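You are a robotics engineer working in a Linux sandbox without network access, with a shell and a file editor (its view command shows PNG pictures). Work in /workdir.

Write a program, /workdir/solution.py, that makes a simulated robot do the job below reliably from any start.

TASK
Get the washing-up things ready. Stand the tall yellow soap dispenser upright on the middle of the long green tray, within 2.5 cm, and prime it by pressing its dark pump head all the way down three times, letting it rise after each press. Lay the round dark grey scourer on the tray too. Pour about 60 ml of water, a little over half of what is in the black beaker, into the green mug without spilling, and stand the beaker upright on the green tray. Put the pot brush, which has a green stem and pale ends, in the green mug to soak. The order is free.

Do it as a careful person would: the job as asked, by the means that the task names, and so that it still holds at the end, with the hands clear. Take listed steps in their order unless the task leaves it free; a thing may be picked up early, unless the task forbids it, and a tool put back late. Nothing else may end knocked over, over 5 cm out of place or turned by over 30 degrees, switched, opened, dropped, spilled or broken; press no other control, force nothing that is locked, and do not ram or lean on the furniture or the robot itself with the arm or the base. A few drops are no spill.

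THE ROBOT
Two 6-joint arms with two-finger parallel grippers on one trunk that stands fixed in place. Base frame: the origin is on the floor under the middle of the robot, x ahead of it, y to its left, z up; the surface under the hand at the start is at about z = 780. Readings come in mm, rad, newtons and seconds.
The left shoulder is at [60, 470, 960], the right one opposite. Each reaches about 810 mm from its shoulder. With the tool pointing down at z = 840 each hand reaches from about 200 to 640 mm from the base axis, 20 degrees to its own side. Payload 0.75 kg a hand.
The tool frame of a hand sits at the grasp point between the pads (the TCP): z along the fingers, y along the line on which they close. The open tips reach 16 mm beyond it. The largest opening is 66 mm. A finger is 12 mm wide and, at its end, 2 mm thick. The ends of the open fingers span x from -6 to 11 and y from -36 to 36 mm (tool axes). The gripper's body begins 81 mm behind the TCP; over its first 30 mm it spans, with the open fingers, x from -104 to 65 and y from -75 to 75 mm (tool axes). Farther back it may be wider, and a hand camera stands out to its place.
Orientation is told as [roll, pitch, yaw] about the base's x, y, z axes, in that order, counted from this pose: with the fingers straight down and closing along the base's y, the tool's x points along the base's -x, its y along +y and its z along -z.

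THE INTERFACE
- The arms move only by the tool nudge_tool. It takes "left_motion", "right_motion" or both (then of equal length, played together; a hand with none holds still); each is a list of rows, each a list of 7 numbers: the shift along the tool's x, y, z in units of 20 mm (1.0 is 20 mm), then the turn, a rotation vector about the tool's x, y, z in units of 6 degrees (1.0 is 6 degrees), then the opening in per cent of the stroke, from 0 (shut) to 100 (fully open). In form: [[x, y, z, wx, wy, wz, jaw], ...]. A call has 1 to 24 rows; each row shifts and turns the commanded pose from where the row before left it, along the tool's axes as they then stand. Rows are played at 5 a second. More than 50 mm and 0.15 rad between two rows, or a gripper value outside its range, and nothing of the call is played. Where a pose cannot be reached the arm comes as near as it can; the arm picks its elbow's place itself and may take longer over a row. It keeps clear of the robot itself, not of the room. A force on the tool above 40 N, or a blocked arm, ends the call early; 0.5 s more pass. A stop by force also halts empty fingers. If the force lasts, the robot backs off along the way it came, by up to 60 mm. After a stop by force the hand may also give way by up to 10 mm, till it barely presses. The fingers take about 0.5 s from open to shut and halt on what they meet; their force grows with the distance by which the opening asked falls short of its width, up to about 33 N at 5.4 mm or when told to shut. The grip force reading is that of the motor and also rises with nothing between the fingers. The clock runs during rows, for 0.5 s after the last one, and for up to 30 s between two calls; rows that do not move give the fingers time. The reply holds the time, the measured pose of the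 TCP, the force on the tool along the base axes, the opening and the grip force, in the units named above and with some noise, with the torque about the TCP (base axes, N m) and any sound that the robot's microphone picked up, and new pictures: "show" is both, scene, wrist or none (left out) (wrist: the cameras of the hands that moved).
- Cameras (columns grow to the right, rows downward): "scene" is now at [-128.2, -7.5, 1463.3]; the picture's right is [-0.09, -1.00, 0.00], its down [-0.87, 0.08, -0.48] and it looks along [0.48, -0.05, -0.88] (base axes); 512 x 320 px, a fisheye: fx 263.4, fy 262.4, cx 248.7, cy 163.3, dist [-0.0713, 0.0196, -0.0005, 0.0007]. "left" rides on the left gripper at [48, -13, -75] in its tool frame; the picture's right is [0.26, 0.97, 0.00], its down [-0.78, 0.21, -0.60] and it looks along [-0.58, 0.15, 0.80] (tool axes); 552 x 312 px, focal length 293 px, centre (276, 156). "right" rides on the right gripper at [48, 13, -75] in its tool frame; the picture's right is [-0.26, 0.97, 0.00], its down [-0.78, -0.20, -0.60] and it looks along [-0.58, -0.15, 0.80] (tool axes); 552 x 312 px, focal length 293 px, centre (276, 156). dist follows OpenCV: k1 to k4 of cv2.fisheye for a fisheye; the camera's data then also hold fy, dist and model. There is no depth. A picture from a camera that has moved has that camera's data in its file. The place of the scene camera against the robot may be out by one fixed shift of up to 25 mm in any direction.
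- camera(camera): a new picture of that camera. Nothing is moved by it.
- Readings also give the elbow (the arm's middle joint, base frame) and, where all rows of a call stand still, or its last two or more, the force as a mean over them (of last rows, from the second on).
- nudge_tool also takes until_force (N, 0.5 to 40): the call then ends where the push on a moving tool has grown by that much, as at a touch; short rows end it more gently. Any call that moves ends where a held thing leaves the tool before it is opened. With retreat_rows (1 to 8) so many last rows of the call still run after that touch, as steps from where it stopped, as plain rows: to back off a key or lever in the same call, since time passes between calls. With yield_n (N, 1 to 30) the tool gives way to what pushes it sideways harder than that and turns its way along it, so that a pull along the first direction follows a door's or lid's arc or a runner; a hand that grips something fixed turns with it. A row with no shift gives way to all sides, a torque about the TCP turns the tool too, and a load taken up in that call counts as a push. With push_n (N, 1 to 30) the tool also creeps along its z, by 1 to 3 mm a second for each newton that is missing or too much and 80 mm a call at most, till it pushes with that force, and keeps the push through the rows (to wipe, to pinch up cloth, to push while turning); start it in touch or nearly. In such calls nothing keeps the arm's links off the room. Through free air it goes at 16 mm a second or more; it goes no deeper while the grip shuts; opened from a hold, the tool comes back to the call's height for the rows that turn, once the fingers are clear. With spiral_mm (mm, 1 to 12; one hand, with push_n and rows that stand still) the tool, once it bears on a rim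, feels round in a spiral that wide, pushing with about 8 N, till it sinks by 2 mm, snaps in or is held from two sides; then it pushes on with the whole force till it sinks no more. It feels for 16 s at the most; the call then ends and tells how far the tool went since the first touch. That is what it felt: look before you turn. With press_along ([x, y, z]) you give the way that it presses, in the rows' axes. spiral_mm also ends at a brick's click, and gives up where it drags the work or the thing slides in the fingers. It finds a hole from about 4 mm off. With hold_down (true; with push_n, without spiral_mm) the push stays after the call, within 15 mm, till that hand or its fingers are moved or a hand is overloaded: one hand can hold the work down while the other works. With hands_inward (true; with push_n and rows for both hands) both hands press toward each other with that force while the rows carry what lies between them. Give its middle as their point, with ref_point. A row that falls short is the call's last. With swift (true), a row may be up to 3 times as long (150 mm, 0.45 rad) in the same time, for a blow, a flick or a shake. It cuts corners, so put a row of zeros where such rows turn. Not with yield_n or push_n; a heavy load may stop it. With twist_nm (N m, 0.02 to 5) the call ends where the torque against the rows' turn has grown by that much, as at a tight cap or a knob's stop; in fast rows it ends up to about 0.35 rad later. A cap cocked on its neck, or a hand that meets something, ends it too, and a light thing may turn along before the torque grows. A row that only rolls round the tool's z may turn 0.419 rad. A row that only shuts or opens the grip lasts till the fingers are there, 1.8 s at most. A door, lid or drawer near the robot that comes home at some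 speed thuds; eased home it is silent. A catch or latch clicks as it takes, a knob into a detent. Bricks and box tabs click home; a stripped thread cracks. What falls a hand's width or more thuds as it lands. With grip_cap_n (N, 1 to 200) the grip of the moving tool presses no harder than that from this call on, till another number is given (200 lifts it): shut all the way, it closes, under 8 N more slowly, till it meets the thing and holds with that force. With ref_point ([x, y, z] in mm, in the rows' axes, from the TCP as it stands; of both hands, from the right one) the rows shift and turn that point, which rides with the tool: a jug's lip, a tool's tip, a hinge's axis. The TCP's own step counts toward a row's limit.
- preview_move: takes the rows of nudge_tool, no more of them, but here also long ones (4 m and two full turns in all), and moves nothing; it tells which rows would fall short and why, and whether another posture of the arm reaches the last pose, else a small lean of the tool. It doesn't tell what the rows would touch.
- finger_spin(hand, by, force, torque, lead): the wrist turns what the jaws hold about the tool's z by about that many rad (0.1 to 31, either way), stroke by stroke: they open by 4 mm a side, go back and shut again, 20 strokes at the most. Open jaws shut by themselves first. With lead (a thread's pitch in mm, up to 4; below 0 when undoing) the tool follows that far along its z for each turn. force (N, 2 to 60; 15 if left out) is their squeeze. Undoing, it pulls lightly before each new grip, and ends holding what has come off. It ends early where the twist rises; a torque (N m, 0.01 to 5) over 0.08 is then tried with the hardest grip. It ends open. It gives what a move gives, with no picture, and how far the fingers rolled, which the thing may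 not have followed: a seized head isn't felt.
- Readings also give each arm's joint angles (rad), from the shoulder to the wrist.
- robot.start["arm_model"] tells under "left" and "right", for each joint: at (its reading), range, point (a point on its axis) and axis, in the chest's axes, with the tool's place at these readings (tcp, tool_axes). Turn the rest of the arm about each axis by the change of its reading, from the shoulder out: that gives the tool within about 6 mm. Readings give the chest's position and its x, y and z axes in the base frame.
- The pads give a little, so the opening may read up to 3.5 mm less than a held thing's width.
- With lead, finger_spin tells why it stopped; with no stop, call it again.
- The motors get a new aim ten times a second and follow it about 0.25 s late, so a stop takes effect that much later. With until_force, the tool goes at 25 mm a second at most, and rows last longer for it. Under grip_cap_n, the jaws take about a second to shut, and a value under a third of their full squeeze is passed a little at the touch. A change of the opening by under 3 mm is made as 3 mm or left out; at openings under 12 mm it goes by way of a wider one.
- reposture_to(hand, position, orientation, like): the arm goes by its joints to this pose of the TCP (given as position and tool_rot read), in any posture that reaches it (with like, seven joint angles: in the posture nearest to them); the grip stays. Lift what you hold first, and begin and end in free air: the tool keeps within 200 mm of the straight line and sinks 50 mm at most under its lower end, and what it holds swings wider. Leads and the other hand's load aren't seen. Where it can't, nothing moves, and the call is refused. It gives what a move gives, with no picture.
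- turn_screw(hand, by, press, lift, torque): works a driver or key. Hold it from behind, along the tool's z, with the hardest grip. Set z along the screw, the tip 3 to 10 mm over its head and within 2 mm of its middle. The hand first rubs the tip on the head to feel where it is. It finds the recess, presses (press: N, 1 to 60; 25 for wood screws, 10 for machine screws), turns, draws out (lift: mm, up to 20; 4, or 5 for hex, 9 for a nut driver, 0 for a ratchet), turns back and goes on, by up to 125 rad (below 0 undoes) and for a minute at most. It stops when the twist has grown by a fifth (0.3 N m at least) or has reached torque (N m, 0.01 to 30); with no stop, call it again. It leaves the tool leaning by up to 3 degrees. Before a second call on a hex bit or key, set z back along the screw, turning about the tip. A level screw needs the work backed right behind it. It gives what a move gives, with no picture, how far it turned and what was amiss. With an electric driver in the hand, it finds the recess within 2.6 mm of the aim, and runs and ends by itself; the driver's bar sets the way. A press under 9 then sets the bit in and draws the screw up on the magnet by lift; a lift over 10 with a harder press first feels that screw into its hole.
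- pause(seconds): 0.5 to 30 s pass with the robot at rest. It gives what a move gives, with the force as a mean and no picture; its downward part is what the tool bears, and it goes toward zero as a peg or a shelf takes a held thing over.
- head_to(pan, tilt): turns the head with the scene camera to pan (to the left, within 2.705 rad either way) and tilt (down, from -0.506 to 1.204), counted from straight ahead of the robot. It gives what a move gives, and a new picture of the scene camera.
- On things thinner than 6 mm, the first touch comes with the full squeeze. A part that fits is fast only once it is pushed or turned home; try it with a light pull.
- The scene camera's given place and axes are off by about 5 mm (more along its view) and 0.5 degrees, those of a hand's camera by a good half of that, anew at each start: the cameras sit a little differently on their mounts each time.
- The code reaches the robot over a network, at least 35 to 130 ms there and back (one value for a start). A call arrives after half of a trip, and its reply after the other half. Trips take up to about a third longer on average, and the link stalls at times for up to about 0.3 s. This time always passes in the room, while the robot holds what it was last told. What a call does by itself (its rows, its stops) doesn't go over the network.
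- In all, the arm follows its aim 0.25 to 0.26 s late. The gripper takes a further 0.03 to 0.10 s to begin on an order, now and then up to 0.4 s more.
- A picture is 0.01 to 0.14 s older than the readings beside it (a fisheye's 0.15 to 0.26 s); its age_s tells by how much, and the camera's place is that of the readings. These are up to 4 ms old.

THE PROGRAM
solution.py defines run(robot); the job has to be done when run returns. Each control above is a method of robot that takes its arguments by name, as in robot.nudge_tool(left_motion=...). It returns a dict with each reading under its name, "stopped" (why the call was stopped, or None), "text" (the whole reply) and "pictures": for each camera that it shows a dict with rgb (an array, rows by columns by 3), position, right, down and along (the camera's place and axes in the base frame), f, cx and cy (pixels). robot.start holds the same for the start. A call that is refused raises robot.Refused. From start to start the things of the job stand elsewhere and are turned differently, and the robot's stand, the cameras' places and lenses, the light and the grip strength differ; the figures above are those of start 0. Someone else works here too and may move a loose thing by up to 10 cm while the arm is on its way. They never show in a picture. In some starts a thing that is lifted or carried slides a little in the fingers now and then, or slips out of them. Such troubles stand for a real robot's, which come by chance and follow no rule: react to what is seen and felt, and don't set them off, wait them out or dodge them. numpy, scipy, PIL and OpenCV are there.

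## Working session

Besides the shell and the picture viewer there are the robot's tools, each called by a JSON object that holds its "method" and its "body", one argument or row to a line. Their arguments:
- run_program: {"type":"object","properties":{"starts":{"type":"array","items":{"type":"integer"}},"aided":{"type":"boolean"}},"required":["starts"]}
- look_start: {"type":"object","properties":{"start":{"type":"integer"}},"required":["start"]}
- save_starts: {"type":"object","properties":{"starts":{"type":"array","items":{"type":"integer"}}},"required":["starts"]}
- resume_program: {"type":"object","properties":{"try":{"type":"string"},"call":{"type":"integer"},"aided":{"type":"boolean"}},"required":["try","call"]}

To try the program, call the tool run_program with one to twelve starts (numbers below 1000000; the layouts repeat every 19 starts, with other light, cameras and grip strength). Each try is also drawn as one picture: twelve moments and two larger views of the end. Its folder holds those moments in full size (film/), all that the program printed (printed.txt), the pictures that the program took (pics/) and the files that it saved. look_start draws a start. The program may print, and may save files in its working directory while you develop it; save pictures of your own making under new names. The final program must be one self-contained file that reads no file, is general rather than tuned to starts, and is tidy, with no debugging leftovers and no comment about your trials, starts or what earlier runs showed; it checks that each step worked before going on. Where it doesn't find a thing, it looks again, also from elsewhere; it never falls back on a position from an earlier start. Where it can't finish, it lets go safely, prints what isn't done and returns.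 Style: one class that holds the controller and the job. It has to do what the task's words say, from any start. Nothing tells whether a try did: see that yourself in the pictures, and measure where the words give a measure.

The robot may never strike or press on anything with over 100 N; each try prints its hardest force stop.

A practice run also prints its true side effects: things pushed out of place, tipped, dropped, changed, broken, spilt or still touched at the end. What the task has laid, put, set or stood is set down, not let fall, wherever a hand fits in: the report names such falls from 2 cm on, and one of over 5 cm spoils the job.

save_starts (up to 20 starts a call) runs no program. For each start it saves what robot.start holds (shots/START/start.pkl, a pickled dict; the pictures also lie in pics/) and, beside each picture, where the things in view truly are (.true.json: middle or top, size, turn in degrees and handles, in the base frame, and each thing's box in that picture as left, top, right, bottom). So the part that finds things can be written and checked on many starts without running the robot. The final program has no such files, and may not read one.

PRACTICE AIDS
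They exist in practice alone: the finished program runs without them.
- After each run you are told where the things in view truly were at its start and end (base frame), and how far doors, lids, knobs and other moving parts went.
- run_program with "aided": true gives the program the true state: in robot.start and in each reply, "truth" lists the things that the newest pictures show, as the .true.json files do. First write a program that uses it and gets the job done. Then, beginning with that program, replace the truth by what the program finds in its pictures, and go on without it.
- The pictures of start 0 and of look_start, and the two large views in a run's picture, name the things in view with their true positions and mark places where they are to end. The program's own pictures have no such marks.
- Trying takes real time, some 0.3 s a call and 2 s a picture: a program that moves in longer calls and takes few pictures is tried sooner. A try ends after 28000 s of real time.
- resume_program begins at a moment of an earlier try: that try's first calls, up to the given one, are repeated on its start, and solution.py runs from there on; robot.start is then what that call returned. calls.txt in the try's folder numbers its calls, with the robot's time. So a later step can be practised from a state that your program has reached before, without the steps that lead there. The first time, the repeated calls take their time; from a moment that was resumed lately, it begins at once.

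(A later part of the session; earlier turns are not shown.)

```bash
cd /workdir; cat src/p4_see.py
```

```text
    # Seeing

    def table_top(self):
        return TABLE + self.state[SLOT["table"]][0]

    def stance(self, name, state=None):
        """The pose of a thing's foot."""
        state, thing = self.state if state is None else state, self.things[name]
        if thing.hand:
            return self.tool(thing.hand) @ thing.grip
        x, y, yaw = state[SLOT[name]]
        return shift(x, y, TABLE + state[SLOT["table"]][0] + thing.lift) @ turn(Z, yaw)

    def forget(self, key, spread):
        """Untie a part of the state from the rest, with a new doubt."""
        slot = SLOT[key]
        self.doubt[slot, :] = self.doubt[:, slot] = 0
        self.doubt[slot, slot] = np.diag(np.square(spread))

    def camera_pose(self, view, state):
        pose = view.given @ from_vector(state[..., SLOT[view.camera]] + state[..., SLOT["picture"]])
        if view.camera == "scene":
            return pose
        return self.misreading(view.camera, view.joints, state[..., SLOT[view.camera + " joints"]]) @ pose

    def camera_slopes(self, view, state):
        """How the camera shifts and turns, in its own axes, with each part of the state."""
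        moved = self.camera_pose(view, state + 1e-4 * np.eye(len(state)))
        return to_vector(np.linalg.inv(self.camera_pose(view, state)) @ moved).T / 1e-4

    def take(self, camera):
        """A new picture, with the likelihood of each colour at each pixel."""
        picture = self.robot.camera(camera=camera)["pictures"][camera]
        given = shift(picture["position"])
        left, _, right = np.linalg.svd(np.column_stack([picture["right"], picture["down"], picture["along"]]))
        given[:3, :3] = left @ right
        view = SimpleNamespace(camera=camera, given=given, rgb=picture["rgb"].astype(np.float32),
                               focal=np.array([picture["f"], picture.get("fy", picture["f"])]),
                               centre=np.array([picture["cx"], picture["cy"]]) - 0.5, fisheye=picture.get("dist"),
                               joints=None if camera == "scene" else self.joints(camera))
        red, green, blue = np.moveaxis(np.log(cv2.GaussianBlur(view.rgb, (0, 0), 0.6) + 8), -1, 0)
        view.shades = np.dstack([red - green, 2.25 * green - blue - 1.25 * red, (red + green + blue) / 3])
        self.cover(view, self.state)
        view.eye = self.camera_pose(view, self.state)
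        steep = unit(place_of(view.eye) - self.cells)[:, Z] > 0.42
        bare, depth = project(view, view.eye, self.cells[steep & (self.relief < 1)])
        bare = bare[(depth > 0) & (pick(view.owner, bare) < 0) & (pick(view.depth, bare) > 0)]
        if len(bare) > 40 or camera not in self.wood:
            self.wood[camera] = np.median(pick(view.shades, bare), 0) if len(bare) else self.wood["scene"]
        odds = {colour: sum(weight / np.prod(spread) * np.exp(-0.5 * np.sum(
            ((view.shades - self.wood[camera] - middle) / spread) ** 2, -1)) for weight, middle, spread in mixture)
            for colour, mixture in COLOURS.items()}
        view.colours = {colour: np.float32(odds[colour] / sum(
            (odds[rival] for rival in {colour, "wood", "green", "other"}), 1e-30)) for colour in odds}
        return view

    def sight_fingers(self, hand):
        """Find where a hand's camera sits on its mount, from where it shows the open fingertips."""
        view, tool, mirror = self.take(hand), self.read_pose(hand), np.array([1, SIDE[hand], 1])
        starts, ends = FINGER_EDGES[:, :-1, None], FINGER_EDGES[:, 1:, None]
        points = starts + np.linspace(0.15, 0.85, 6)[:, None] * (ends - starts)
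        outward = unit(np.cross(ends - starts, starts - EYE))
        seat = np.zeros(3)
        for step, counts, gap in ((1, (6, 6, 13), 1.2), (0.25, (6, 6, 8), 0.5)):
            seats = seat + step * np.array(list(itertools.product(*[range(-count, count + 1) for count in counts])))
            inner, outer = (pick(view.shades[..., 2], project(view, view.given @ shift(seats), transform(
                tool, mirror * (points + side * outward).reshape(-1, 3)))[0]) for side in (-gap, gap))
            contrast = np.clip(outer - inner, -0.2, 0.4).mean(1)
            seat = np.average(seats, 0, np.maximum(contrast - contrast.max() + 0.04, 0))
        if contrast.max() > 0.25:
            self.state[SLOT[hand]][:3] = seat
            self.forget(hand, [0.7, 0.7, 1] + DOUBT[hand][3:])

    def cover(self, view, state):
        """Paint which thing or arm is expected in front at each pixel, and how far away."""
        camera, patches = self.camera_pose(view, state), []
        for name, thing in self.things.items():
            for piece in PARTS[name] if thing.found and not thing.doubtful else []:
                pixels, depth = project(view, camera, transform(self.stance(name, state), piece.points))
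                if np.mean(depth > 10) >= 0.6:
                    patches.append((1e4 if name == "tray" else depth[depth > 10].mean(), list(PARTS).index(name),
                                    cv2.convexHull(np.float32(pixels[depth > 10]))))
        circle = np.column_stack([np.cos(np.arange(12) * np.pi / 6), np.sin(np.arange(12) * np.pi / 6)])
        for hand in set(HANDS) - {view.camera}:
            centres, radii = self.balls(hand, self.joints(hand))
            for pixel, depth, radius in zip(*project(view, camera, centres), radii):
                if depth > 2 * radius:
                    patches.append((depth, len(PARTS), pixel + circle * (radius + 14) * view.focal / depth))
        if view.camera in HANDS:
            shut = 1 - self.readings[view.camera + "_width"] / OPENING
            for outline in (1 - shut) * FINGER_OUTLINES[0] + shut * FINGER_OUTLINES[1]:
                patches.append((0, len(PARTS), outline * [SIDE[view.camera], 1] * view.focal + view.centre))
        view.depth = np.full(view.rgb.shape[:2], 2e4, np.float32)
        view.owner = np.full(view.rgb.shape[:2], -1, np.float32)
        for depth, number, outline in sorted(patches, key=lambda patch: -patch[0]):
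            outline = np.int32(np.clip(outline.reshape(-1, 2), -5000, 5000).round())
            for image, value in ((view.depth, depth), (view.owner, number)):
                cv2.fillConvexPoly(image, outline, float(value))
                cv2.polylines(image, [outline], True, float(value), 3 if depth else 12)
        view.depth[:2] = view.depth[-2:] = view.depth[:, :2] = view.depth[:, -2:] = 0

    def in_sight(self, view, name, pixels, depth):
        """Whether points of a thing can show; the mug does not show against the tray, which has its colour."""
        front, owner, names = pick(view.depth, pixels), pick(view.owner, pixels), list(PARTS)
        visible = (depth > 20) & (front > 0) & ((owner == names.index(name)) | (front > depth))
        return visible & (owner != names.index("tray")) if name == "mug" else visible

    def outline(self, view, camera, name, stance, use, count):
        """About count points on a thing's outline: a list of (colour, points, normals, middle)."""
        hulls = [(piece, hull_of(camera, transform(stance, piece.points))) for piece in PARTS[name]]
        hulls = [(piece, corners) for piece, corners in hulls if corners is not None]
        chosen = [(piece, corners) for piece, corners in hulls if use in piece.use]
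        length = sum(np.linalg.norm(np.diff(unit(corners - place_of(camera)), axis=0), axis=1).sum()
                     for _, corners in chosen)
        found = []
        for piece, corners in chosen:
            points, normals = rim_points(camera, corners, max(min(length, 1.8) / count, 1.5 / view.focal[0]))
            free = np.ones(len(points), bool)
            for other, other_corners in hulls:
                if other is not piece and (use != "turn" or other.use != use):
                    free &= ~within(camera, other_corners, points)
            if free.any():
                found.append((piece.colour, points[free], normals[free], transform(stance, piece.points).mean(0)))
        return found

    def match(self, view, cameras, name, stance, offsets=np.zeros(3), use="find"):
        """How well a thing fits the picture, for several cameras or offsets: (contrast, share in sight)."""
        camera = cameras.reshape(-1, 4, 4)[0]
        total = seen = np.zeros(np.broadcast_shapes(cameras.shape[:-2], offsets.shape[:-1]))
        count = 0
        for colour, points, normals, middle in self.outline(view, camera, name, stance, use, 44):
            if colour is None:
                continue
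            gap = np.maximum(2.5, 1.3 * np.linalg.norm(points - place_of(camera), axis=1) / view.focal[0])[:, None]
            room = np.sum((points - middle) * normals, 1, keepdims=True)
            inward = np.minimum(np.where(np.arange(len(points))[:, None] % 2, gap, 3 * gap), 0.8 * room)
            outward = np.where(np.arange(len(points))[:, None] % 2, 1.2 * gap, 3 * gap)
            inner, depth = project(view, cameras, points - inward * normals + offsets[..., None, :])
            outer, _ = project(view, cameras, points + outward * normals + offsets[..., None, :])
            visible = self.in_sight(view, name, inner, depth) & self.in_sight(view, name, outer, depth)
            contrast = pick(view.colours[colour], inner) - pick(view.colours[colour], outer)
            total, seen, count = total + np.sum(contrast * visible, -1), seen + visible.sum(-1), count + len(points)
        count = np.clip(count, 1, 50)
        return total / np.maximum(seen, 0.35 * count), np.minimum(seen / count, 1)

    def search(self, view, camera, name, stance, reach, step, turns=(0,), use="find"):
        """The best fit of a thing near a stance: (contrast, share in sight, stance)."""
        ticks = np.arange(-(reach // step), reach // step + 1) * step
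        offsets = np.array([(x, y, 0) for x in ticks for y in ticks], float)
        best = (-1, 0, stance)
        for angle in turns:
            turned = stance @ turn(Z, angle)
            contrast, share = self.match(view, camera, name, turned, offsets, use)
            index = np.argmax(contrast - 0.03 * np.linalg.norm(offsets, axis=1) / reach)
            if contrast[index] > best[0]:
                best = (contrast[index], share[index], shift(offsets[index]) @ turned)
        return best

    def hunt(self, view, camera, name, middles, reach, use="find"):
        """The best fit of a thing anywhere near some points."""
        sweep = {"tray": 180, "fallen brush": 360}.get(name, 0)
        coarse = np.arange(0, max(sweep, 1), 15) * DEG
        fine = DEG * np.array(range(-9, 10, 3) if sweep else range(-60, 91, 30) if name == "brush" else [0])
        step = 14 if name == "tray" else 4 if use == "near" else 7
        starts = [shift(x, y, self.table_top()) @ turn(Z, self.state[SLOT[name]][2]) for x, y in middles]
        fits = sorted((self.search(view, camera, name, start, reach, step, coarse, use) for start in starts),
                      key=lambda fit: -fit[0])
        return max((self.search(view, camera, name, fit[2], 12, 3, fine, use) for fit in fits[:3]),
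                   key=lambda fit: fit[0])

    def align(self, view):
        """A state near the estimate in which the known things roughly fit the picture."""
        slopes = self.camera_slopes(view, self.state)
        spread = slopes @ self.doubt @ slopes.T
        if np.sqrt(np.trace(spread[3:, 3:])) < 1.2 * DEG:
            return self.state.copy()
        root, camera = np.linalg.cholesky(spread), self.camera_pose(view, self.state)
        best = np.zeros((1, 6))
        for count, scatter in ((5000, 1.15), (1500, 0.4), (1000, 0.2), (700, 0.1), (500, 0.05)):
            tries = np.vstack([best, self.random.choice(best, count) + scatter * self.random.normal(size=(count, 6))])
            cameras = camera @ from_vector(tries @ root.T)
            score = -0.012 * np.sum(tries ** 2, 1)
            for name in self.known():
                contrast, share = self.match(view, cameras, name, self.stance(name))
                score += contrast * np.sqrt(share)
            best = tries[np.argsort(-score)[:count // 100]]
        return self.state + self.doubt @ slopes.T @ np.linalg.solve(spread, root @ best[0])

    def standing(self):
        return [name for name, thing in self.things.items() if thing.found and not thing.hand]

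    def known(self):
        return [name for name in self.standing() if not self.things[name].doubtful]

    def rename(self, name, shape):
        """Note that a thing now has another shape."""
        self.things[shape] = self.things.pop(name)
        return shape

    def settle(self, name, stance, spread):
        """Note that a thing now stands about there."""
        thing, yaw = self.things[name], yaw_of(stance)
        thing.votes = 0.25 * np.cos(TURNS - yaw) ** 9 * thing.found
        thing.found, thing.doubtful, thing.hand, thing.lift = True, False, None, 0.0
        for base in {"tray": (), "brush": ("tray", "mug")}.get(name, ("tray",)):
            if self.things[base].found and self.rests_on(base, place_of(stance)):
                thing.lift = FLOOR
        self.state[SLOT[name]] = *place_of(stance)[:2], yaw
        self.forget(name, [spread, spread, TURN_DOUBT])

    def rests_on(self, base, point, margin=0):
        """Whether a point is on the tray, by a margin, or in the mug, where a brush may lean as far as the rim."""
        if base == "tray":
            return beyond_rim(self.stance(base), point[None])[0] < -margin
        return np.linalg.norm((point - place_of(self.stance(base)))[:2]) < INSIDE[base][1] + 5

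    def track(self, view, camera, name):
        """The stance in which a picture shows a thing, where it is expected or round about; else None."""
        def more_than_a_head(stance):
            return use == "find" or self.match(view, camera, name, stance)[0] > 0.1

        expected = self.stance(name)
        near = np.linalg.norm(place_of(camera - expected) - [0, 0, HEIGHT[name]]) < 210
        use = "near" if near and name == "dispenser" and self.match(view, camera, name, expected)[1] < 0.5 else "find"
        if self.match(view, camera, name, expected, use=use)[1] < 0.25:
            return None
        contrast, _, stance = self.search(view, camera, name, expected, 7.5, 1.5, use=use)
        if contrast < 0.75 and unit(place_of(camera) - place_of(expected))[Z] > 0.35:
            better, share, elsewhere = self.hunt(view, camera, name, [place_of(expected)[:2]], 120, use)
            margin = 0.1 if near and 12 < np.linalg.norm(place_of(elsewhere - expected)) < 40 else 0.2
            if better > max(contrast + margin, 0.9 * SURE[name]) and share > 0.4 and more_than_a_head(elsewhere):
                self.settle(name, elsewhere, 20)
                self.things[name].stir = STIR
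                return elsewhere
        return stance if contrast > 0.6 * SURE[name] - 0.05 and more_than_a_head(stance) else None

    def discover(self, view, camera, name):
        """Search the table for a thing, a lost brush in either shape: (its shape, its stance or None)."""
        lost = self.things[name].found
        middles = [(x, y) for x, y in itertools.product(*[np.arange(low + 85, high, 175) for low, high in WORK_AREA])
                   if unit(place_of(camera) - [x, y, TABLE])[Z] > 0.55]
        if not middles or lost and view.camera == "scene":
            return name, None
        shapes = BRUSHES if lost and name in BRUSHES else [name]
        fits = {shape: self.hunt(view, camera, shape, middles, 91) for shape in shapes}
        sure = [shape for shape, (contrast, share, _) in fits.items() if contrast > SURE[shape] and share > 0.5]
        if not sure:
            return name, None
        shape = max(sure, key=lambda shape: fits[shape][0])
        self.settle(self.rename(name, shape), fits[shape][2], 40)
        return shape, fits[shape][2]

    def watch_grip(self, hand, views):
        """See whether a hanging thing has slid or swung in the fingers, from these views and the hand's own."""
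        name, tool = self.held_by(hand), self.tool(hand)
        grip, swings = self.things[name].grip, np.arange(-24, 25, 2) * DEG
        slides = np.array(list(itertools.product(range(-6, 7, 3), range(-39, 22, 3))))
        offsets = slides @ [np.cross([0, 1, 0], grip[:3, Z]), grip[:3, Z]]
        fit = -0.3 * np.abs(swings)[:, None] - np.abs(slides) @ [0.008, 0.002]
        for view in *views, self.take(hand):
            use = "near" if view.camera == hand and name == "dispenser" else "find"
            contrast, share = np.stack([self.match(view, view.eye, name, tool @ turn(Y, swing) @ grip,
                                                   offsets @ tool[:3, :3].T, use) for swing in swings], 1)
            fit += contrast * np.sqrt(share)
        if fit.max() > fit[len(swings) // 2, np.abs(slides).max(1) <= 3].max() + (0.12 if len(views) > 1 else 0.22):
            weights = np.exp((fit - fit.max()) / 0.03)
            weights /= weights.sum()
            self.things[name].grip = shift(weights.sum(0) @ offsets) @ turn(Y, weights.sum(1) @ swings) @ grip

    def vote_on_turn(self, view, guess, name):
        """Weigh how a thing is turned, by its handle, nozzle or long side."""
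        thing, camera, slot = self.things[name], self.camera_pose(view, guess), SLOT[name].stop - 1
        foot = shift(place_of(self.stance(name, guess)))
        weight = min(1, 300 / np.linalg.norm(place_of(foot) - place_of(camera)))
        fits = np.array([self.match(view, camera, name, foot @ turn(Z, angle), use="turn") for angle in TURNS])
        thing.votes += weight * (fits[:, 0] - 0.15) * np.sqrt(fits[:, 1])
        best = TURNS[thing.votes.argmax()]
        agreement = np.cos(best - guess[slot])
        if name in ("mug", "dispenser") or (agreement if name == "fallen brush" else abs(agreement)) < 0.95:
            self.state[slot] = guess[slot] = best
            self.doubt[slot, :] = self.doubt[:, slot] = 0
            self.doubt[slot, slot] = TURN_DOUBT ** 2

    def find_edges(self, view, colour, pixels, normals, reach):
        """How far along the normals the picture's edges lie, and how clear they are (0 to 1)."""
        offsets = np.arange(-reach - 1.5, reach + 1.6, 0.5)
        shades = profile(view.shades, pixels, normals, offsets) * [1.5, 0.9, 0.6]
        strength = np.linalg.norm(shades[:, 6:] - shades[:, :-6], axis=2)
        if colour:
            likeness = profile(view.colours[colour], pixels, normals, offsets)
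            strength *= 0.5 + np.clip(likeness[:, :-6] - likeness[:, 6:], -0.3, 1)
        offsets = offsets[3:-3]
        best = np.argmax(strength * np.exp(-0.5 * (offsets / reach) ** 2), 1)
        across = profile(view.rgb, pixels + normals * offsets[best, None], normals, np.arange(-2.5, 2.6, 0.5))
        inner, outer = across[:, :2].mean(1, keepdims=True), across[:, -2:].mean(1, keepdims=True)
        blend = np.clip(np.sum((across - outer) * (inner - outer), 2) / (np.sum((inner - outer) ** 2, 2) + 1), 0, 1)
        return offsets[best] + blend.sum(1) / 2 - 2.57, np.clip(strength[np.arange(len(best)), best] / 0.25, 0, 1)

    def edge_equations(self, view, guess, name, slopes, reach):
        """What a thing's edges say about the state: (slopes, misses, weights), in pixels."""
        camera, stance = self.camera_pose(view, guess), self.stance(name, guess)
        equations = []
        for colour, points, normals, _ in self.outline(view, camera, name, stance, "fit", 160):
            pixels, depth = project(view, camera, points)
            nudged = [project(view, camera, points + 0.1 * way)[0] - pixels
                      for way in (*np.eye(3), np.cross(normals, unit(points - place_of(camera))), normals)]
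            across = unit(nudged[3][:, ::-1] * [1, -1])
            across *= np.sign(np.sum(across * nudged[4], 1, keepdims=True))
            visible = np.all([self.in_sight(view, name, pixels + side * across, depth) for side in (-3, 3)], 0)
            if not visible.any():
                continue
            pull = np.column_stack([np.sum(step * across, 1) / 0.1 for step in nudged[:3]])
            twist = np.cross(points - place_of(camera), pull)
            rows = -np.hstack([pull @ camera[:3, :3], twist @ camera[:3, :3]]) @ slopes
            rows[:, SLOT["table"]] = pull[:, 2:]
            rows[:, SLOT[name]][:, :2] = pull[:, :2]
            if name in ("tray", *BRUSHES):
                rows[:, SLOT[name]][:, 2] = np.cross(points - place_of(stance), pull)[:, Z]
            misses, clarity = self.find_edges(view, colour, pixels, across, reach)
            weights = clarity ** 2 / (0.45 ** 2 + (0.35 * view.focal[0] / depth) ** 2)
            equations.append((rows[visible], misses[visible], weights[visible]))
        if not equations:
            return np.zeros((0, len(guess))), np.zeros(0), np.zeros(0)
        rows, misses, weights = (np.concatenate(column) for column in zip(*equations))
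        return rows, misses, weights * min(0.35, 16 / len(rows))

    def fit_outlines(self, view, guess, names):
        """Update the filter from the edges of these things."""
        prior = np.linalg.inv(self.doubt)
        for reach in (4, 3, 2, 2) if view.camera == "scene" else (8, 6, 4, 3, 2):
            slopes = self.camera_slopes(view, guess)
            rows, misses, weights = (np.concatenate(column) for column in zip(
                *[self.edge_equations(view, guess, name, slopes, reach) for name in names]))
            step = np.zeros(len(guess))
            for _ in range(4):
                trusted = rows.T * weights / (1 + ((misses - rows @ step) / (0.4 * reach)) ** 2)
                knowledge = prior + trusted @ rows
                step = np.linalg.solve(knowledge, trusted @ misses + prior @ (self.state - guess))
            guess = guess + step
        self.state, self.doubt = guess, np.linalg.inv(knowledge)

    def carve(self, view):
        """Lower the relief of the clutter wherever the picture shows wood or a known thing beyond it."""
        pixels, depth = project(view, view.eye, self.cells + RELIEF_LEVELS[:, None, None] * [0, 0, 1])
        owner, front = pick(view.owner, pixels), pick(view.depth, pixels)
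        wood = pick(cv2.blur(view.colours["wood"], (3, 3)), pixels) > 0.5
        open_view = (depth > 30) & (front > depth)
        self.clear |= open_view & np.where(owner < 0, wood, owner < len(PARTS))
        self.blocked |= open_view & (owner < 0) & ~wood
        solid = np.cumprod(self.blocked & ~self.clear, 0)
        self.relief = solid.sum(0) * RELIEF_LEVELS[1]
        self.room = None

    def mark_glass(self, view):
        """Give a wide berth to grey patches: they are all that shows of a glass of water or of polished steel."""
        self.cover(view, self.state)
        grey = (cv2.blur(view.colours["grey"], (11, 11)) > 0.65) & (view.owner < 0)
        under = pick(grey, project(view, view.eye, self.cells + [0, 0, 35])[0]).reshape(len(RELIEF_GRID[X]), -1)
        apart = ndimage.distance_transform_edt(~under).ravel() * RELIEF_STEP
        self.glass, self.room = GLASS[1] * (apart < GLASS[0]) * under.any(), None

    def look(self, camera):
        """Take a picture and learn from it; the view's "seen" names the things that it showed."""
        self.state[SLOT["picture"]] = 0
        self.forget("picture", np.multiply(DOUBT["picture"], 0.3 if camera == "scene" else 1))
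        drift = np.zeros(len(self.state))
        if camera in HANDS:
            arm = self.arms[camera]
            drift[SLOT[camera + " joints"]] = 0.15 * DEG * min(1, np.linalg.norm(self.joints(camera) - arm.seen_from))
            arm.seen_from = self.joints(camera)
        for name, thing in self.things.items():
            drift[SLOT[name]] = (0.3 + thing.stir) * np.array([1, 1, DEG / 3])
            thing.stir /= 2
        self.doubt += np.diag(drift ** 2)
        view = self.take(camera)
        guess, view.seen = self.align(view), []
        known = self.known()
        for name in known + [name for name, thing in self.things.items() if name not in known and not thing.hand]:
            self.cover(view, guess)
            eye = self.camera_pose(view, guess)
            name, stance = (name, self.track(view, eye, name)) if name in known else self.discover(view, eye, name)
            if stance is not None:
                view.seen.append(name)
                guess[SLOT[name]] = *place_of(stance)[:2], self.state[SLOT[name]][2]
                if any("turn" in piece.use for piece in PARTS[name]):
                    self.vote_on_turn(view, guess, name)
        if view.seen:
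            self.cover(view, guess)
            self.fit_outlines(view, guess, view.seen)
            view.eye = self.camera_pose(view, self.state)
            self.cover(view, self.state)
            self.carve(view)
        return view

    def water_in(self, view, vessel):
        """The ml of water that a picture shows in a vessel, or None if the water's edge is not clear."""
        camera = np.linalg.inv(self.stance(vessel)) @ view.eye
        eye, rim = place_of(camera), HEIGHT[vessel]
        angles = np.arctan2(-eye[Y], -eye[X]) + np.linspace(-1, 1, 31)
        ring = np.column_stack([np.cos(angles), np.sin(angles), 0 * angles])
        shade = view.shades @ np.float32(WATER_SHADE[vessel])
        levels, steps = np.arange(FLOOR, rim - 10, 0.25), []
        for level in levels:
            points = ring * inner_radius(vessel, level) + [0, 0, level]
            pixels, depth = project(view, camera, points)
            through = points + (eye - points) * (rim - level) / (eye[Z] - level)
            visible = self.in_sight(view, vessel, pixels, depth) & (np.hypot(*through.T[:2]) < INSIDE[vessel][1] - 3)
            across = profile(shade, pixels, unit(project(view, camera, points + ring)[0] - pixels), np.array([-1, 1]))
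            steps.append(np.clip(across[:, 0] - across[:, 1], -0.2, 0.8)[visible].sum() / max(visible.sum(), 15))
        steps = np.array(steps)
        peak = (steps > 0.7 * steps.max()) & (np.abs(levels - levels[steps.argmax()]) < 6)
        if steps.max() < 0.1:
            return None
        return volume(vessel, np.average(levels[peak], weights=steps[peak] - 0.7 * steps.max()))
```

```bash
cd /workdir; cat src/p5_move.py src/p6_plan.py
```

```text
    # Moving

    def joints(self, hand):
        """The joint angles as they read."""
        return np.delete(self.readings[hand + "_joint angles"], 2)

    def joint_errors(self, hand):
        return self.state[SLOT[hand + " joints"]]

    def pose_at(self, hand, joints):
        """Where the tool truly is when the joints read so."""
        return forward(hand, joints + self.joint_errors(hand))

    def misreading(self, hand, joints, errors):
        """What takes a pose on the hand from where it reads to where it is."""
        return forward(hand, joints + errors) @ np.linalg.inv(forward(hand, joints))

    def read_pose(self, hand):
        roll, pitch, yaw = self.readings[hand + "_tool_rot"]
        return shift(self.readings[hand + "_position"]) @ turn(Z, yaw) @ turn(Y, pitch) @ turn(X, roll) @ turn(Y, np.pi)

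    def tool(self, hand):
        return self.misreading(hand, self.joints(hand), self.joint_errors(hand)) @ self.read_pose(hand)

    def solve(self, hand, poses):
        """The joint readings that truly bring the tool to these poses; NaN where none do."""
        joints = inverse(hand, poses) - self.joint_errors(hand)
        joints[~np.all((joints > JOINT_LOW + 0.04) & (joints < JOINT_HIGH - 0.04), -1)] = np.nan
        return joints

    def follow(self, hand, poses):
        """The joint path from where the arm is through poses."""
        path = self.solve(hand, poses)
        if not np.all(np.abs(np.diff([self.joints(hand), *path], axis=0)) < 1.6):
            raise Setback(f"the {hand} hand cannot reach its goal")
        return path

    def commands_for(self, hand, start, path):
        """The commands under which the soft joints follow a path."""
        arm, commands = self.arms[hand], []
        reaches = np.linalg.norm((place_of(forward(hand, path)) - SHOULDER[hand])[:, :2], axis=1)
        for before, joints, reach in zip([start, *path], path, reaches):
            arm.sliding = np.clip(arm.sliding + (joints - before) / (0.2 * DEG), -1, 1)
            command = (joints + arm.trim[0] - reach * SAG_BY_REACH
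                       + arm.sliding * (arm.trim[1] + FRICTION + reach * FRICTION_BY_REACH))
            commands.append(np.clip(command, JOINT_LOW + 0.01, JOINT_HIGH - 0.01))
        return np.array(commands)

    def by_turns(self, hand, path):
        """The path with shoulder and elbow taking turns wherever they work against each other at a stretch.

        The force reading includes the joints' friction, and that of both at once would stop the arm.
        """
        both, rows = np.array([0, 1, 1, 0, 0, 0]), [self.joints(hand)]
        for joints in path:
            shoulder, elbow = (joints - rows[-1])[1:3] / DEG
            hard = self.arms[hand].stopped or (self.held_by(hand) == "dispenser" and shoulder < -0.1)
            if joints[2] < (80 if hard else 43) * DEG and min(shoulder, elbow) < -0.1 and max(shoulder, elbow) > -0.3:
                lifted = np.where(both, np.minimum(rows[-1], joints), joints)
                rows.extend(np.repeat([rows[-1] - 0.5 * DEG * both, lifted - 0.5 * DEG * both, lifted], 2, 0))
            rows.append(joints)
        return np.array(rows[1:])

    def rows_for(self, hand, commands, swift=False):
        """Joint commands as rows for the robot, split where they are too long."""
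        arm = self.arms[hand]
        poses = [forward(hand, arm.command)]
        for start, end in zip([arm.command, *commands], commands):
            step = to_vector(np.linalg.inv(poses[-1]) @ forward(hand, end))
            length = max(np.linalg.norm(step[:3]) / 46, np.linalg.norm(step[3:]) / 0.14)
            poses.extend(forward(hand, np.linspace(start, end, int(length / (3 if swift else 1)) + 2)[1:]))
        steps = to_vector(np.linalg.inv(poses[:-1]) @ np.array(poses[1:])) / np.repeat([20, 6 * DEG], 3)
        return np.column_stack([steps, np.full(len(steps), arm.jaw)]).tolist()

    def in_reach(self, hand, commands):
        """Whether the robot expects to play all of some swift commands."""
        preview = self.robot.preview_move(**{hand + "_motion": self.rows_for(hand, commands, swift=True)})
        return "fall short" not in preview["text"]

    def send(self, hand, commands, **options):
        """Play joint commands, one a row; tell whether all were played."""
        arm, rows = self.arms[hand], self.rows_for(hand, commands, **options)
        for first in range(0, len(rows), 24):
            self.readings = self.robot.nudge_tool(**{hand + "_motion": rows[first:first + 24]}, **options)
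            arm.stopped = bool(self.readings["stopped"])
            if arm.stopped or any("out of reach" in key for key in self.readings):
                arm.command, arm.sliding = self.joints(hand), np.zeros(6)
                with contextlib.suppress(self.robot.Refused):
                    self.assume(hand, self.commands_for(hand, arm.command, arm.command[None])[0])
                return False
        arm.command = commands[-1]
        return True

    def glide(self, hand, path, pace, free=True):
        """Follow a joint path at pace (mm a row), easing in and out; in free air, learn from the miss."""
        path = refine(np.vstack([self.joints(hand), path]), 0.02)
        poses = forward(hand, path)
        steps = to_vector(np.linalg.inv(poses[:-1]) @ poses[1:])
        effort = np.max([np.linalg.norm(steps[:, :3], axis=1) / pace,
                         np.linalg.norm(steps[:, 3:], axis=1) / (0.04 + 0.002 * pace),
                         np.abs(np.diff(path, axis=0)).max(1) / 0.13], 0)
        rows = np.r_[0, np.cumsum(effort + 1e-6)]
        marks = np.linspace(0, rows[-1], int(rows[-1] / (9 if self.held_by(hand) else 19)) + 2)
        for start, end in zip(marks, marks[1:]):
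            count = int(end - start) + (3 if end - start > 2 else 2)
            speeds = np.minimum(np.minimum(np.arange(count), np.arange(count)[::-1]) + 0.7, 3)
            progress = start + (end - start) * np.cumsum(speeds) / speeds.sum()
            piece = np.column_stack([np.interp(progress, rows, angles) for angles in path.T])
            played = self.send(hand, self.commands_for(hand, self.joints(hand), self.by_turns(hand, piece)))
            self.check_hold(hand)
            if not played:
                return False
        if free:
            arm, miss = self.arms[hand], path[-1] - self.joints(hand)
            miss = np.clip(miss, -1.5 * DEG, 1.5 * DEG)
            arm.trim = np.clip(arm.trim + [0.6 * miss, 0.25 * miss * arm.sliding], *TRIM_RANGE)
        return True

    def miss(self, hand, pose):
        return np.linalg.norm(place_of(self.tool(hand) - pose))

    def move_to(self, hand, pose, pace, free=False):
        """Move straight to a pose; a stop on the way gets another go, and more as long as the tool gains ground."""
        left = np.inf
        while not self.glide(hand, self.follow(hand, between(self.tool(hand), pose)), pace, free):
            before, left = left, self.miss(hand, pose)
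            if left > before - 3:
                raise Setback(f"the {hand} hand is held up")

    def home_in(self, hand, pose, within):
        """In free air, go on correcting till the tool is that near to a pose, or at length twice that."""
        for allowed in np.linspace(within, 2 * within, 5):
            if self.miss(hand, pose) < allowed:
                return
            self.move_to(hand, pose, 10, free=True)
        if self.miss(hand, pose) > max(2 * within, 7):
            raise Setback(f"the {hand} hand does not get to its goal")

    def sink(self, hand, step, reach):
        """Lower the aim step by step; after each, yield how far the tool has sunk, lags, and just went."""
        start, aim, sunk = self.tool(hand), self.joints(hand), 0.0
        for depth in np.arange(step, reach, step):
            path = inverse(hand, shift(0, 0, [-depth]) @ start) - self.joint_errors(hand)
            if not np.all(np.abs(path - aim) < 0.5) or not self.send(hand, self.commands_for(hand, aim, path)):
                return
            aim, before, sunk = path[-1], sunk, place_of(start - self.tool(hand))[Z]
            yield sunk, depth - sunk, sunk - before

    def set_jaw(self, hand, width):
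        """Open or shut the fingers to a width, and tell the width that they come to."""
        arm = self.arms[hand]
        arm.jaw = 100 * float(width) / OPENING if width < OPENING - 3.5 else 100.0
        self.send(hand, np.tile(arm.command, (3, 1)))
        return self.readings[hand + "_width"]

    def rest_joints(self, hand):
        return self.solve(hand, aimed([290, 470 * SIDE[hand], TABLE + 400], 0, np.pi / 2))

    def assume(self, hand, joints):
        """Command a posture outright, so that later rows are counted from a known pose."""
        pose = forward(hand, joints)
        angles = Rotation.from_matrix((pose @ turn(Y, np.pi))[:3, :3]).as_euler("xyz")
        self.readings = self.robot.reposture_to(hand=hand, position=place_of(pose).tolist(),
                                                orientation=angles.tolist(), like=np.insert(joints, 2, 0).tolist())
        self.arms[hand].command = self.joints(hand) if self.readings["stopped"] else joints

    # Planning

    def layout(self):
        """The stance of each thing that stands somewhere known."""
        return {name: self.stance(name) for name in self.standing()}

    def held_by(self, hand):
        return next((name for name, thing in self.things.items() if thing.hand == hand), None)

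    def clutter_gap(self, points):
        """How far points are from whatever else the pictures have shown on the table."""
        if self.room is None:
            relief = np.maximum(self.relief, self.glass).reshape(len(RELIEF_GRID[X]), -1, 1)
            self.room = ndimage.distance_transform_edt(np.arange(1, 40) * RELIEF_STEP >= relief) * RELIEF_STEP
        cells = (points - [RELIEF_GRID[X][0], RELIEF_GRID[Y][0], TABLE]) / RELIEF_STEP
        inside = np.clip(cells, 0, np.subtract(self.room.shape, 1))
        nearest = tuple(np.moveaxis(inside.round().astype(int), -1, 0))
        return self.room[nearest] + RELIEF_STEP * np.linalg.norm(cells - inside, axis=-1)

    def arm_gap(self, hand, points):
        """How far points are from an arm and what it holds."""
        flat, gaps = points.reshape(-1, 3), np.inf
        for centre, radius in zip(*self.balls(hand, self.joints(hand), load=True)):
            gaps = np.minimum(gaps, cdist([centre], flat)[0] - radius)
        return gaps.reshape(points.shape[:-1])

    def crowding(self, centres, reaches, layout):
        """The cost of balls (..., count, 3) that come near the things of a layout."""
        cost = np.zeros(centres.shape[:-2])
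        for name, stance in layout.items():
            x, y, z = np.moveaxis(transform(np.linalg.inv(stance), centres), -1, 0)
            gaps = [np.hypot(np.maximum(np.hypot(x - middle, y) - radius, 0), z - np.clip(z, bottom, top))
                    for middle, radius, bottom, top in COLUMNS[name]]
            if name == "tray":
                gaps = [np.hypot(beyond_rim(stance, centres), np.maximum(z - HEIGHT[name], 0)) + 5]
            cost += nearness((np.min(gaps, 0) - reaches).min(-1)) * (0.4 if name == "tray" else 1)
        return cost

    def risk(self, hand, joints, layout, slack=0.0, load=False):
        """The cost of postures by how near the arm, and with load what it holds, comes to anything."""
        centres, radii = self.balls(hand, joints, load)
        reaches = radii * np.where(np.arange(len(radii)) < len(HAND_BALLS) + 9, 1.4, 1) + 4 + slack
        floor = centres[..., Z] - self.table_top() - 1.25 * radii - slack
        clutter = (self.clutter_gap(centres) - reaches).min(-1)
        apart = self.arm_gap(OTHER[hand], centres) - radii - 35
        body = np.minimum(np.linalg.norm(np.maximum(centres[..., [X, Z]] - PLATFORM, 0), axis=-1),
                          np.linalg.norm(centres[..., :2] - MAST[:2], axis=-1) - MAST[2]) - radii - 4
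        return (self.crowding(centres, reaches, layout) + excess(-floor.min(-1), 0, 3) + excess(-clutter, -5, 12)
                + nearness(apart.min(-1)) + nearness(body.min(-1)))

    def rate(self, hand, poses, layout):
        """Rate options that are each a run of tool poses (hold, option, step); failures bring in some chance."""
        joints = self.solve(hand, poses)
        possible = ~np.isnan(joints).any((2, 3))
        runs, cost = joints[possible], np.full(possible.shape, np.inf)
        if len(runs):
            jumps = excess(np.abs(np.diff(runs, axis=1)).max(-1), 0.6, 0.3).sum(1)
            cost[possible] = (self.risk(hand, runs, layout) + strain(runs)).max(1) + jumps
        cost += 0.5 * self.failures[self.task] * self.random.random(cost.shape)
        return SimpleNamespace(cost=cost, joints=np.nan_to_num(joints), poses=poses)

    def stops_at(self, hand, name, holds, point, layout, azimuths=None):
        """Ways to have a thing stand at a point in the hand: lifted, standing, and with the hand drawn back."""
        azimuths = bearing(hand, point) + AZIMUTHS if azimuths is None else azimuths
        poses = shift(point) @ turn(Z, azimuths) @ holds[:, None]
        in_mug = name in BRUSHES and np.linalg.norm(point - place_of(layout["mug"])) < 25
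        runs = np.stack([shift(0, 0, HEIGHT["mug"] + 35 if in_mug else GRASPS[name].hover) @ poses, poses,
                         poses @ shift(0, 0, -STAND_OFF)], 2)
        stops = self.rate(hand, runs, {other: layout[other] for other in layout
                                       if other != name and not (in_mug and other == "mug")})
        stops.cost += 0.3 * (1 - np.cos(azimuths - bearing(hand, point)))
        if name == self.held_by(hand) == "dispenser":
            stops.cost += dripping(layout["tray"], poses @ self.things[name].grip)
        return stops

    def stops_to_pour(self, hand, holds, layout):
        """Ways to wait beside the mug, low if there is room, and to tip the beaker forward or to one side."""
        mug, others = place_of(layout["mug"]), {name: layout[name] for name in layout if name != "beaker"}
        azimuths, sides, heights = (grid.ravel() for grid in np.meshgrid(
            bearing(hand, mug) + AZIMUTHS, POUR_SIDES, [CARRY_HEIGHT, HEIGHT["mug"]]))
        headings = (azimuths + sides)[:, None]
        beakers = np.concatenate([beside(mug, headings, np.column_stack([heights, 0 * heights + HEIGHT["mug"]])),
                                  pouring(mug, headings, np.array([38, 57, 76]) * DEG, POUR_GAP)], 1)
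        stops = self.rate(hand, beakers @ turn(Z, -sides)[:, None] @ holds[:, None, None], others)
        stops.cost += (self.crowding(transform(beakers[:, 0], np.array([[0, 0, 20], [0, 0, 70]])), 36, others)
                       + (sides / (60 * DEG)) ** 2 + 1.5 * (heights > CARRY_HEIGHT)
                       + excess(-stops.joints[:, :, 2:, 2].min(2), -55 * DEG, 10 * DEG))
        stops.headings, stops.sides = azimuths + sides, sides
        return stops

    def choose(self, chain, joints=None, pairing=0):
        """The best first of some stops that follow each other with one hold: (cost, hold, option)."""
        def change(before, after):
            return 0.4 * (before[..., 3] - after[..., 3]) ** 2

        cost = chain[-1].cost
        for stops, later in zip(chain[-2::-1], chain[::-1]):
            onward = change(stops.joints[:, :, None, 0], later.joints[:, None, :, 0]) + pairing + cost[:, None]
            cost = stops.cost + onward.min(2)
        if joints is not None:
            cost = cost + change(joints, chain[0].joints[:, :, 0])
        return cost.min(), *np.unravel_index(cost.argmin(), cost.shape)

    def plan_move(self, name, goal, layout, pour, hands=HANDS):
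        """The best hand and grasp to bring a thing to a goal, by way of the mug if it is to be poured."""
        righting = name == "fallen brush" and self.rests_on("mug", goal)
        holds, grasps = (RIGHTING, LYING @ RIGHTING) if righting else (holds_on(name), holds_on(name))
        stance, plans = layout[name], []
        azimuths = yaw_of(stance) + np.pi * np.arange(2 - righting) if name in BRUSHES else None
        for hand in hands:
            chain = [self.stops_at(hand, name, grasps, place_of(stance), layout, azimuths),
                     self.stops_at(hand, name, holds, goal, layout)]
            ends, pairing = chain[1].poses[0, None, :, 1] @ np.linalg.inv(chain[0].poses[0, :, None, 1]) @ stance, 0
            if name == "dispenser":
                chain[0].cost += excess(np.linalg.norm((place_of(stance) - SHOULDER[hand])[:2]), LIFTING_REACH, 35)
                pairing = dripping(layout["tray"], ends)
            if pour and np.isfinite(self.choose(chain)[0]):
                chain.insert(1, self.stops_to_pour(hand, holds, layout))
            cost, hold, option = self.choose(chain, pairing=pairing)
            plans.append(SimpleNamespace(cost=cost, name=name, hand=hand, pour=pour, righting=righting,
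                                         grasp=chain[0].poses[hold, option, 1], ready=chain[0].joints[hold, option, 2],
                                         origin=place_of(stance), end=ends[option, chain[-1].cost[hold].argmin()]))
        return min(plans, key=lambda plan: plan.cost)

    def plan_press(self, layout, hands=HANDS):
        """The best hand and pose to set shut fingertips on the pump head."""
        stance, plans = layout["dispenser"], []
        head = transform(stance, np.array([[3, 0, HEIGHT["dispenser"]]]))[0]
        dips = np.arange(15, 61, 9)[:, None] * DEG
        for hand in hands:
            azimuths = bearing(hand, head) + AZIMUTHS
            poses = aimed(head, azimuths, dips) @ shift(-TIP)
            stops = self.rate(hand, shift(0, 0, [35, -30]) @ poses[:, :, None],
                              {name: layout[name] for name in layout if name != "dispenser"})
            over_nozzle = np.maximum(-np.cos(azimuths - yaw_of(stance)), 0)
            stops.cost += excess(-dips, -40 * DEG, 20 * DEG) * (1 + over_nozzle)
            cost, dip, option = self.choose([stops])
            plans.append(SimpleNamespace(cost=cost, hand=hand, ready=stops.joints[dip, option, 0],
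                                         origin=place_of(stance), touch=poses[dip, option]))
        return min(plans, key=lambda plan: plan.cost)

    def has_room(self, name, layout, spots, radius):
        """Whether the table is bare within a radius of each spot."""
        others = {other: layout[other] for other in layout if other not in (name, "tray")}
        return ((self.crowding(spots[:, None] + [0, 0, 10], radius - 10, others) < 0.4)
                & (self.clutter_gap(spots) > radius) & (beyond_rim(layout["tray"], spots) > radius))

    def free_spots(self, name, layout):
        """Points on the table where a thing can stand with room around it."""
        spots = np.array([(x, y, self.table_top()) for x in range(300, 561, 50) for y in range(-300, 301, 50)])
        roomy = self.has_room(name, layout, spots, 60)
        if not roomy.any():
            raise Setback(f"there is no room for the {name}")
        return spots[roomy]

    def viewpoint(self, hand, point, distance):
        """The best posture from which the hand's camera sees a point between the fingertips: (cost, joints)."""
        eye = EYE * [1, SIDE[hand], 1]
        ray = unit([0, 0, TIP[Z]] - eye)
        stretch, drop, swing = (grid.ravel() for grid in np.meshgrid(
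            [1, 1.2, 1.45, 1.75], np.arange(-8, 33, 8) * DEG, np.arange(-45, 46, 15) * DEG))
        poses = (aimed(point, bearing(hand, point) + swing, VIEW_DIP - drop + np.arctan2(-ray[X], ray[Z]))
                 @ shift(-eye - distance * stretch[:, None] * ray))
        layout = self.layout()
        stops = self.rate(hand, poses[None, :, None], layout)
        sight = point + np.linspace(0.1, 1, 14)[:, None] * (transform(poses, eye[None]) - point)
        hiding = {name: stance for name, stance in layout.items()
                  if name != "tray" and np.linalg.norm((place_of(stance) - point)[:2]) > 30}
        past_arm = self.arm_gap(OTHER[hand], sight).min(1)
        stops.cost += (np.minimum(self.crowding(sight, 15, hiding), 5) + np.minimum(excess(-past_arm, -45, 15), 9)
                       + 2 * (stretch - 1) + (drop / (13 * DEG)) ** 2 + (swing / (50 * DEG)) ** 2)
        cost, _, option = self.choose([stops], self.joints(hand))
        return cost, stops.joints[0, option, 0]

    def route(self, hand, goal):
        """The safest short joint path to a goal, by a net of waypoints; what is held stays low and upright."""
        ends, name = np.array([self.joints(hand), goal]), self.held_by(hand)
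        first, last = self.pose_at(hand, ends)
        shares = np.r_[np.zeros(11), np.ones(11), self.random.uniform(0.1, 0.9, 40 if name else 24)]
        offsets = np.c_[self.random.normal(0, 55, (len(shares), 2)), self.random.uniform(0, 240, len(shares))]
        offsets[:4] = offsets[11:15] = np.outer([35, 75, 125, 190], [0, 0, 1])
        poses = shift(place_of(first) + shares[:, None] * place_of(last - first) + offsets)
        if name:
            poses[np.r_[4:7, 15:18, 38:62], Z, 3] = self.table_top() + CARRY_HEIGHT + self.hold_of(hand)[Z, 3]
        swing = to_vector(last @ np.linalg.inv(first))[3:]
        poses[:, :3, :3] = Rotation.from_rotvec(shares[:, None] * swing).as_matrix() @ first[:3, :3]
        nodes = np.vstack([ends, self.rest_joints(hand), self.solve(hand, poses)])
        nodes = nodes[~np.isnan(nodes).any(1)]
        starts, stops = np.triu_indices(len(nodes), 1)
        places = place_of(forward(hand, nodes))
        lengths = np.maximum(np.linalg.norm(places[stops] - places[starts], axis=1),
                             150 * np.abs(nodes[stops] - nodes[starts]).max(1))
        counts = (lengths / 28).astype(int) + 1
        edge = np.repeat(np.arange(len(counts)), counts)
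        along = (np.arange(len(edge)) - np.repeat(np.cumsum(counts) - counts, counts) + 0.5) / counts[edge]
        samples = nodes[starts[edge]] + along[:, None] * (nodes[stops] - nodes[starts])[edge]
        cost = 0.3 + self.risk(hand, samples, self.layout(), slack=10, load=True) + 0.3 * strain(samples)
        if name:
            stances = self.pose_at(hand, samples) @ self.things[name].grip
            cost += 0.8 * np.clip((stances[:, Z, 3] - self.table_top() - GRASPS[name].hover) / 30, 0, 1)
            if name != "brush":
                cost += excess(np.arccos(np.minimum(stances[:, Z, Z], 1)), 3 * DEG, 4 * DEG)
        net = np.zeros((len(nodes), len(nodes)))
        net[starts, stops] = net[stops, starts] = 0.1 + np.bincount(edge, cost) * lengths / counts / 100
        if name == "dispenser":
            heavy = excess(np.linalg.norm((places - SHOULDER[hand])[:, :2], axis=1), LIFTING_REACH, 130)
            net += np.maximum(nodes[:, None, 1] - nodes[:, 1], 0) / DEG * np.maximum(heavy[:, None], heavy)
        onward = csgraph.dijkstra(net.T, indices=1, return_predecessors=True)[1]
        order = [0]
        while order[-1] != 1:
            order.append(onward[order[-1]])
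        return nodes[order[1:]]

    def goal_of(self, name, layout, side):
        """Where a thing's foot belongs; side (+1, -1) tells at which end of the tray the beaker stands."""
        if name in BRUSHES:
            return place_of(layout["mug"]) + [0, 0, FLOOR]
        end = side * TRAY_END * np.sign(layout["tray"][Y, X]) * layout["tray"][:3, X]
        return place_of(layout["tray"]) + [TRAY_BIAS, 0, FLOOR] + end * {"beaker": 1, "scourer": -1}.get(name, 0)

    def plan_order(self, todo, layout, side, known):
        """The cost of moving all these things in the best order, and the plan for the first of them."""
        if todo and todo not in known:
            ways = []
            for name in sorted(todo):
                if name not in BRUSHES or not self.must_pour() or "beaker" not in todo:
                    goal = self.goal_of(name, layout, side)
                    plan = self.plan_move(name, goal, layout, name == "beaker" and self.must_pour())
                    later = self.plan_order(todo - {name}, {**layout, name: shift(goal)}, side, known)[0]
                    cost = min(plan.cost, RELAY_COST[name == "scourer"] + 2)
                    ways.append((cost * (1 + 0.01 * len(todo)) + later, plan))
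            known[todo] = min(ways, key=lambda way: way[0])
        return known.get(todo, (0, None))

    def plan_relay(self, name, goal, layout, pour):
        """The best spot on the table from which a thing can go on to a goal in a second move: (cost, plan, spot)."""
        spots, ways = self.free_spots(name, layout), []
        for spot in spots[np.argsort(np.linalg.norm(spots[:, :2] - [430, 0], axis=1))[:14]]:
            for early in {pour, False}:
                first = self.plan_move(name, spot, layout, early)
                second = self.plan_move(name, goal, {**layout, name: first.end}, pour and not early)
                ways.append((first.cost + second.cost + RELAY_COST[name == "scourer"] + second.pour, first, spot))
        return min(ways, key=lambda way: way[0])
```

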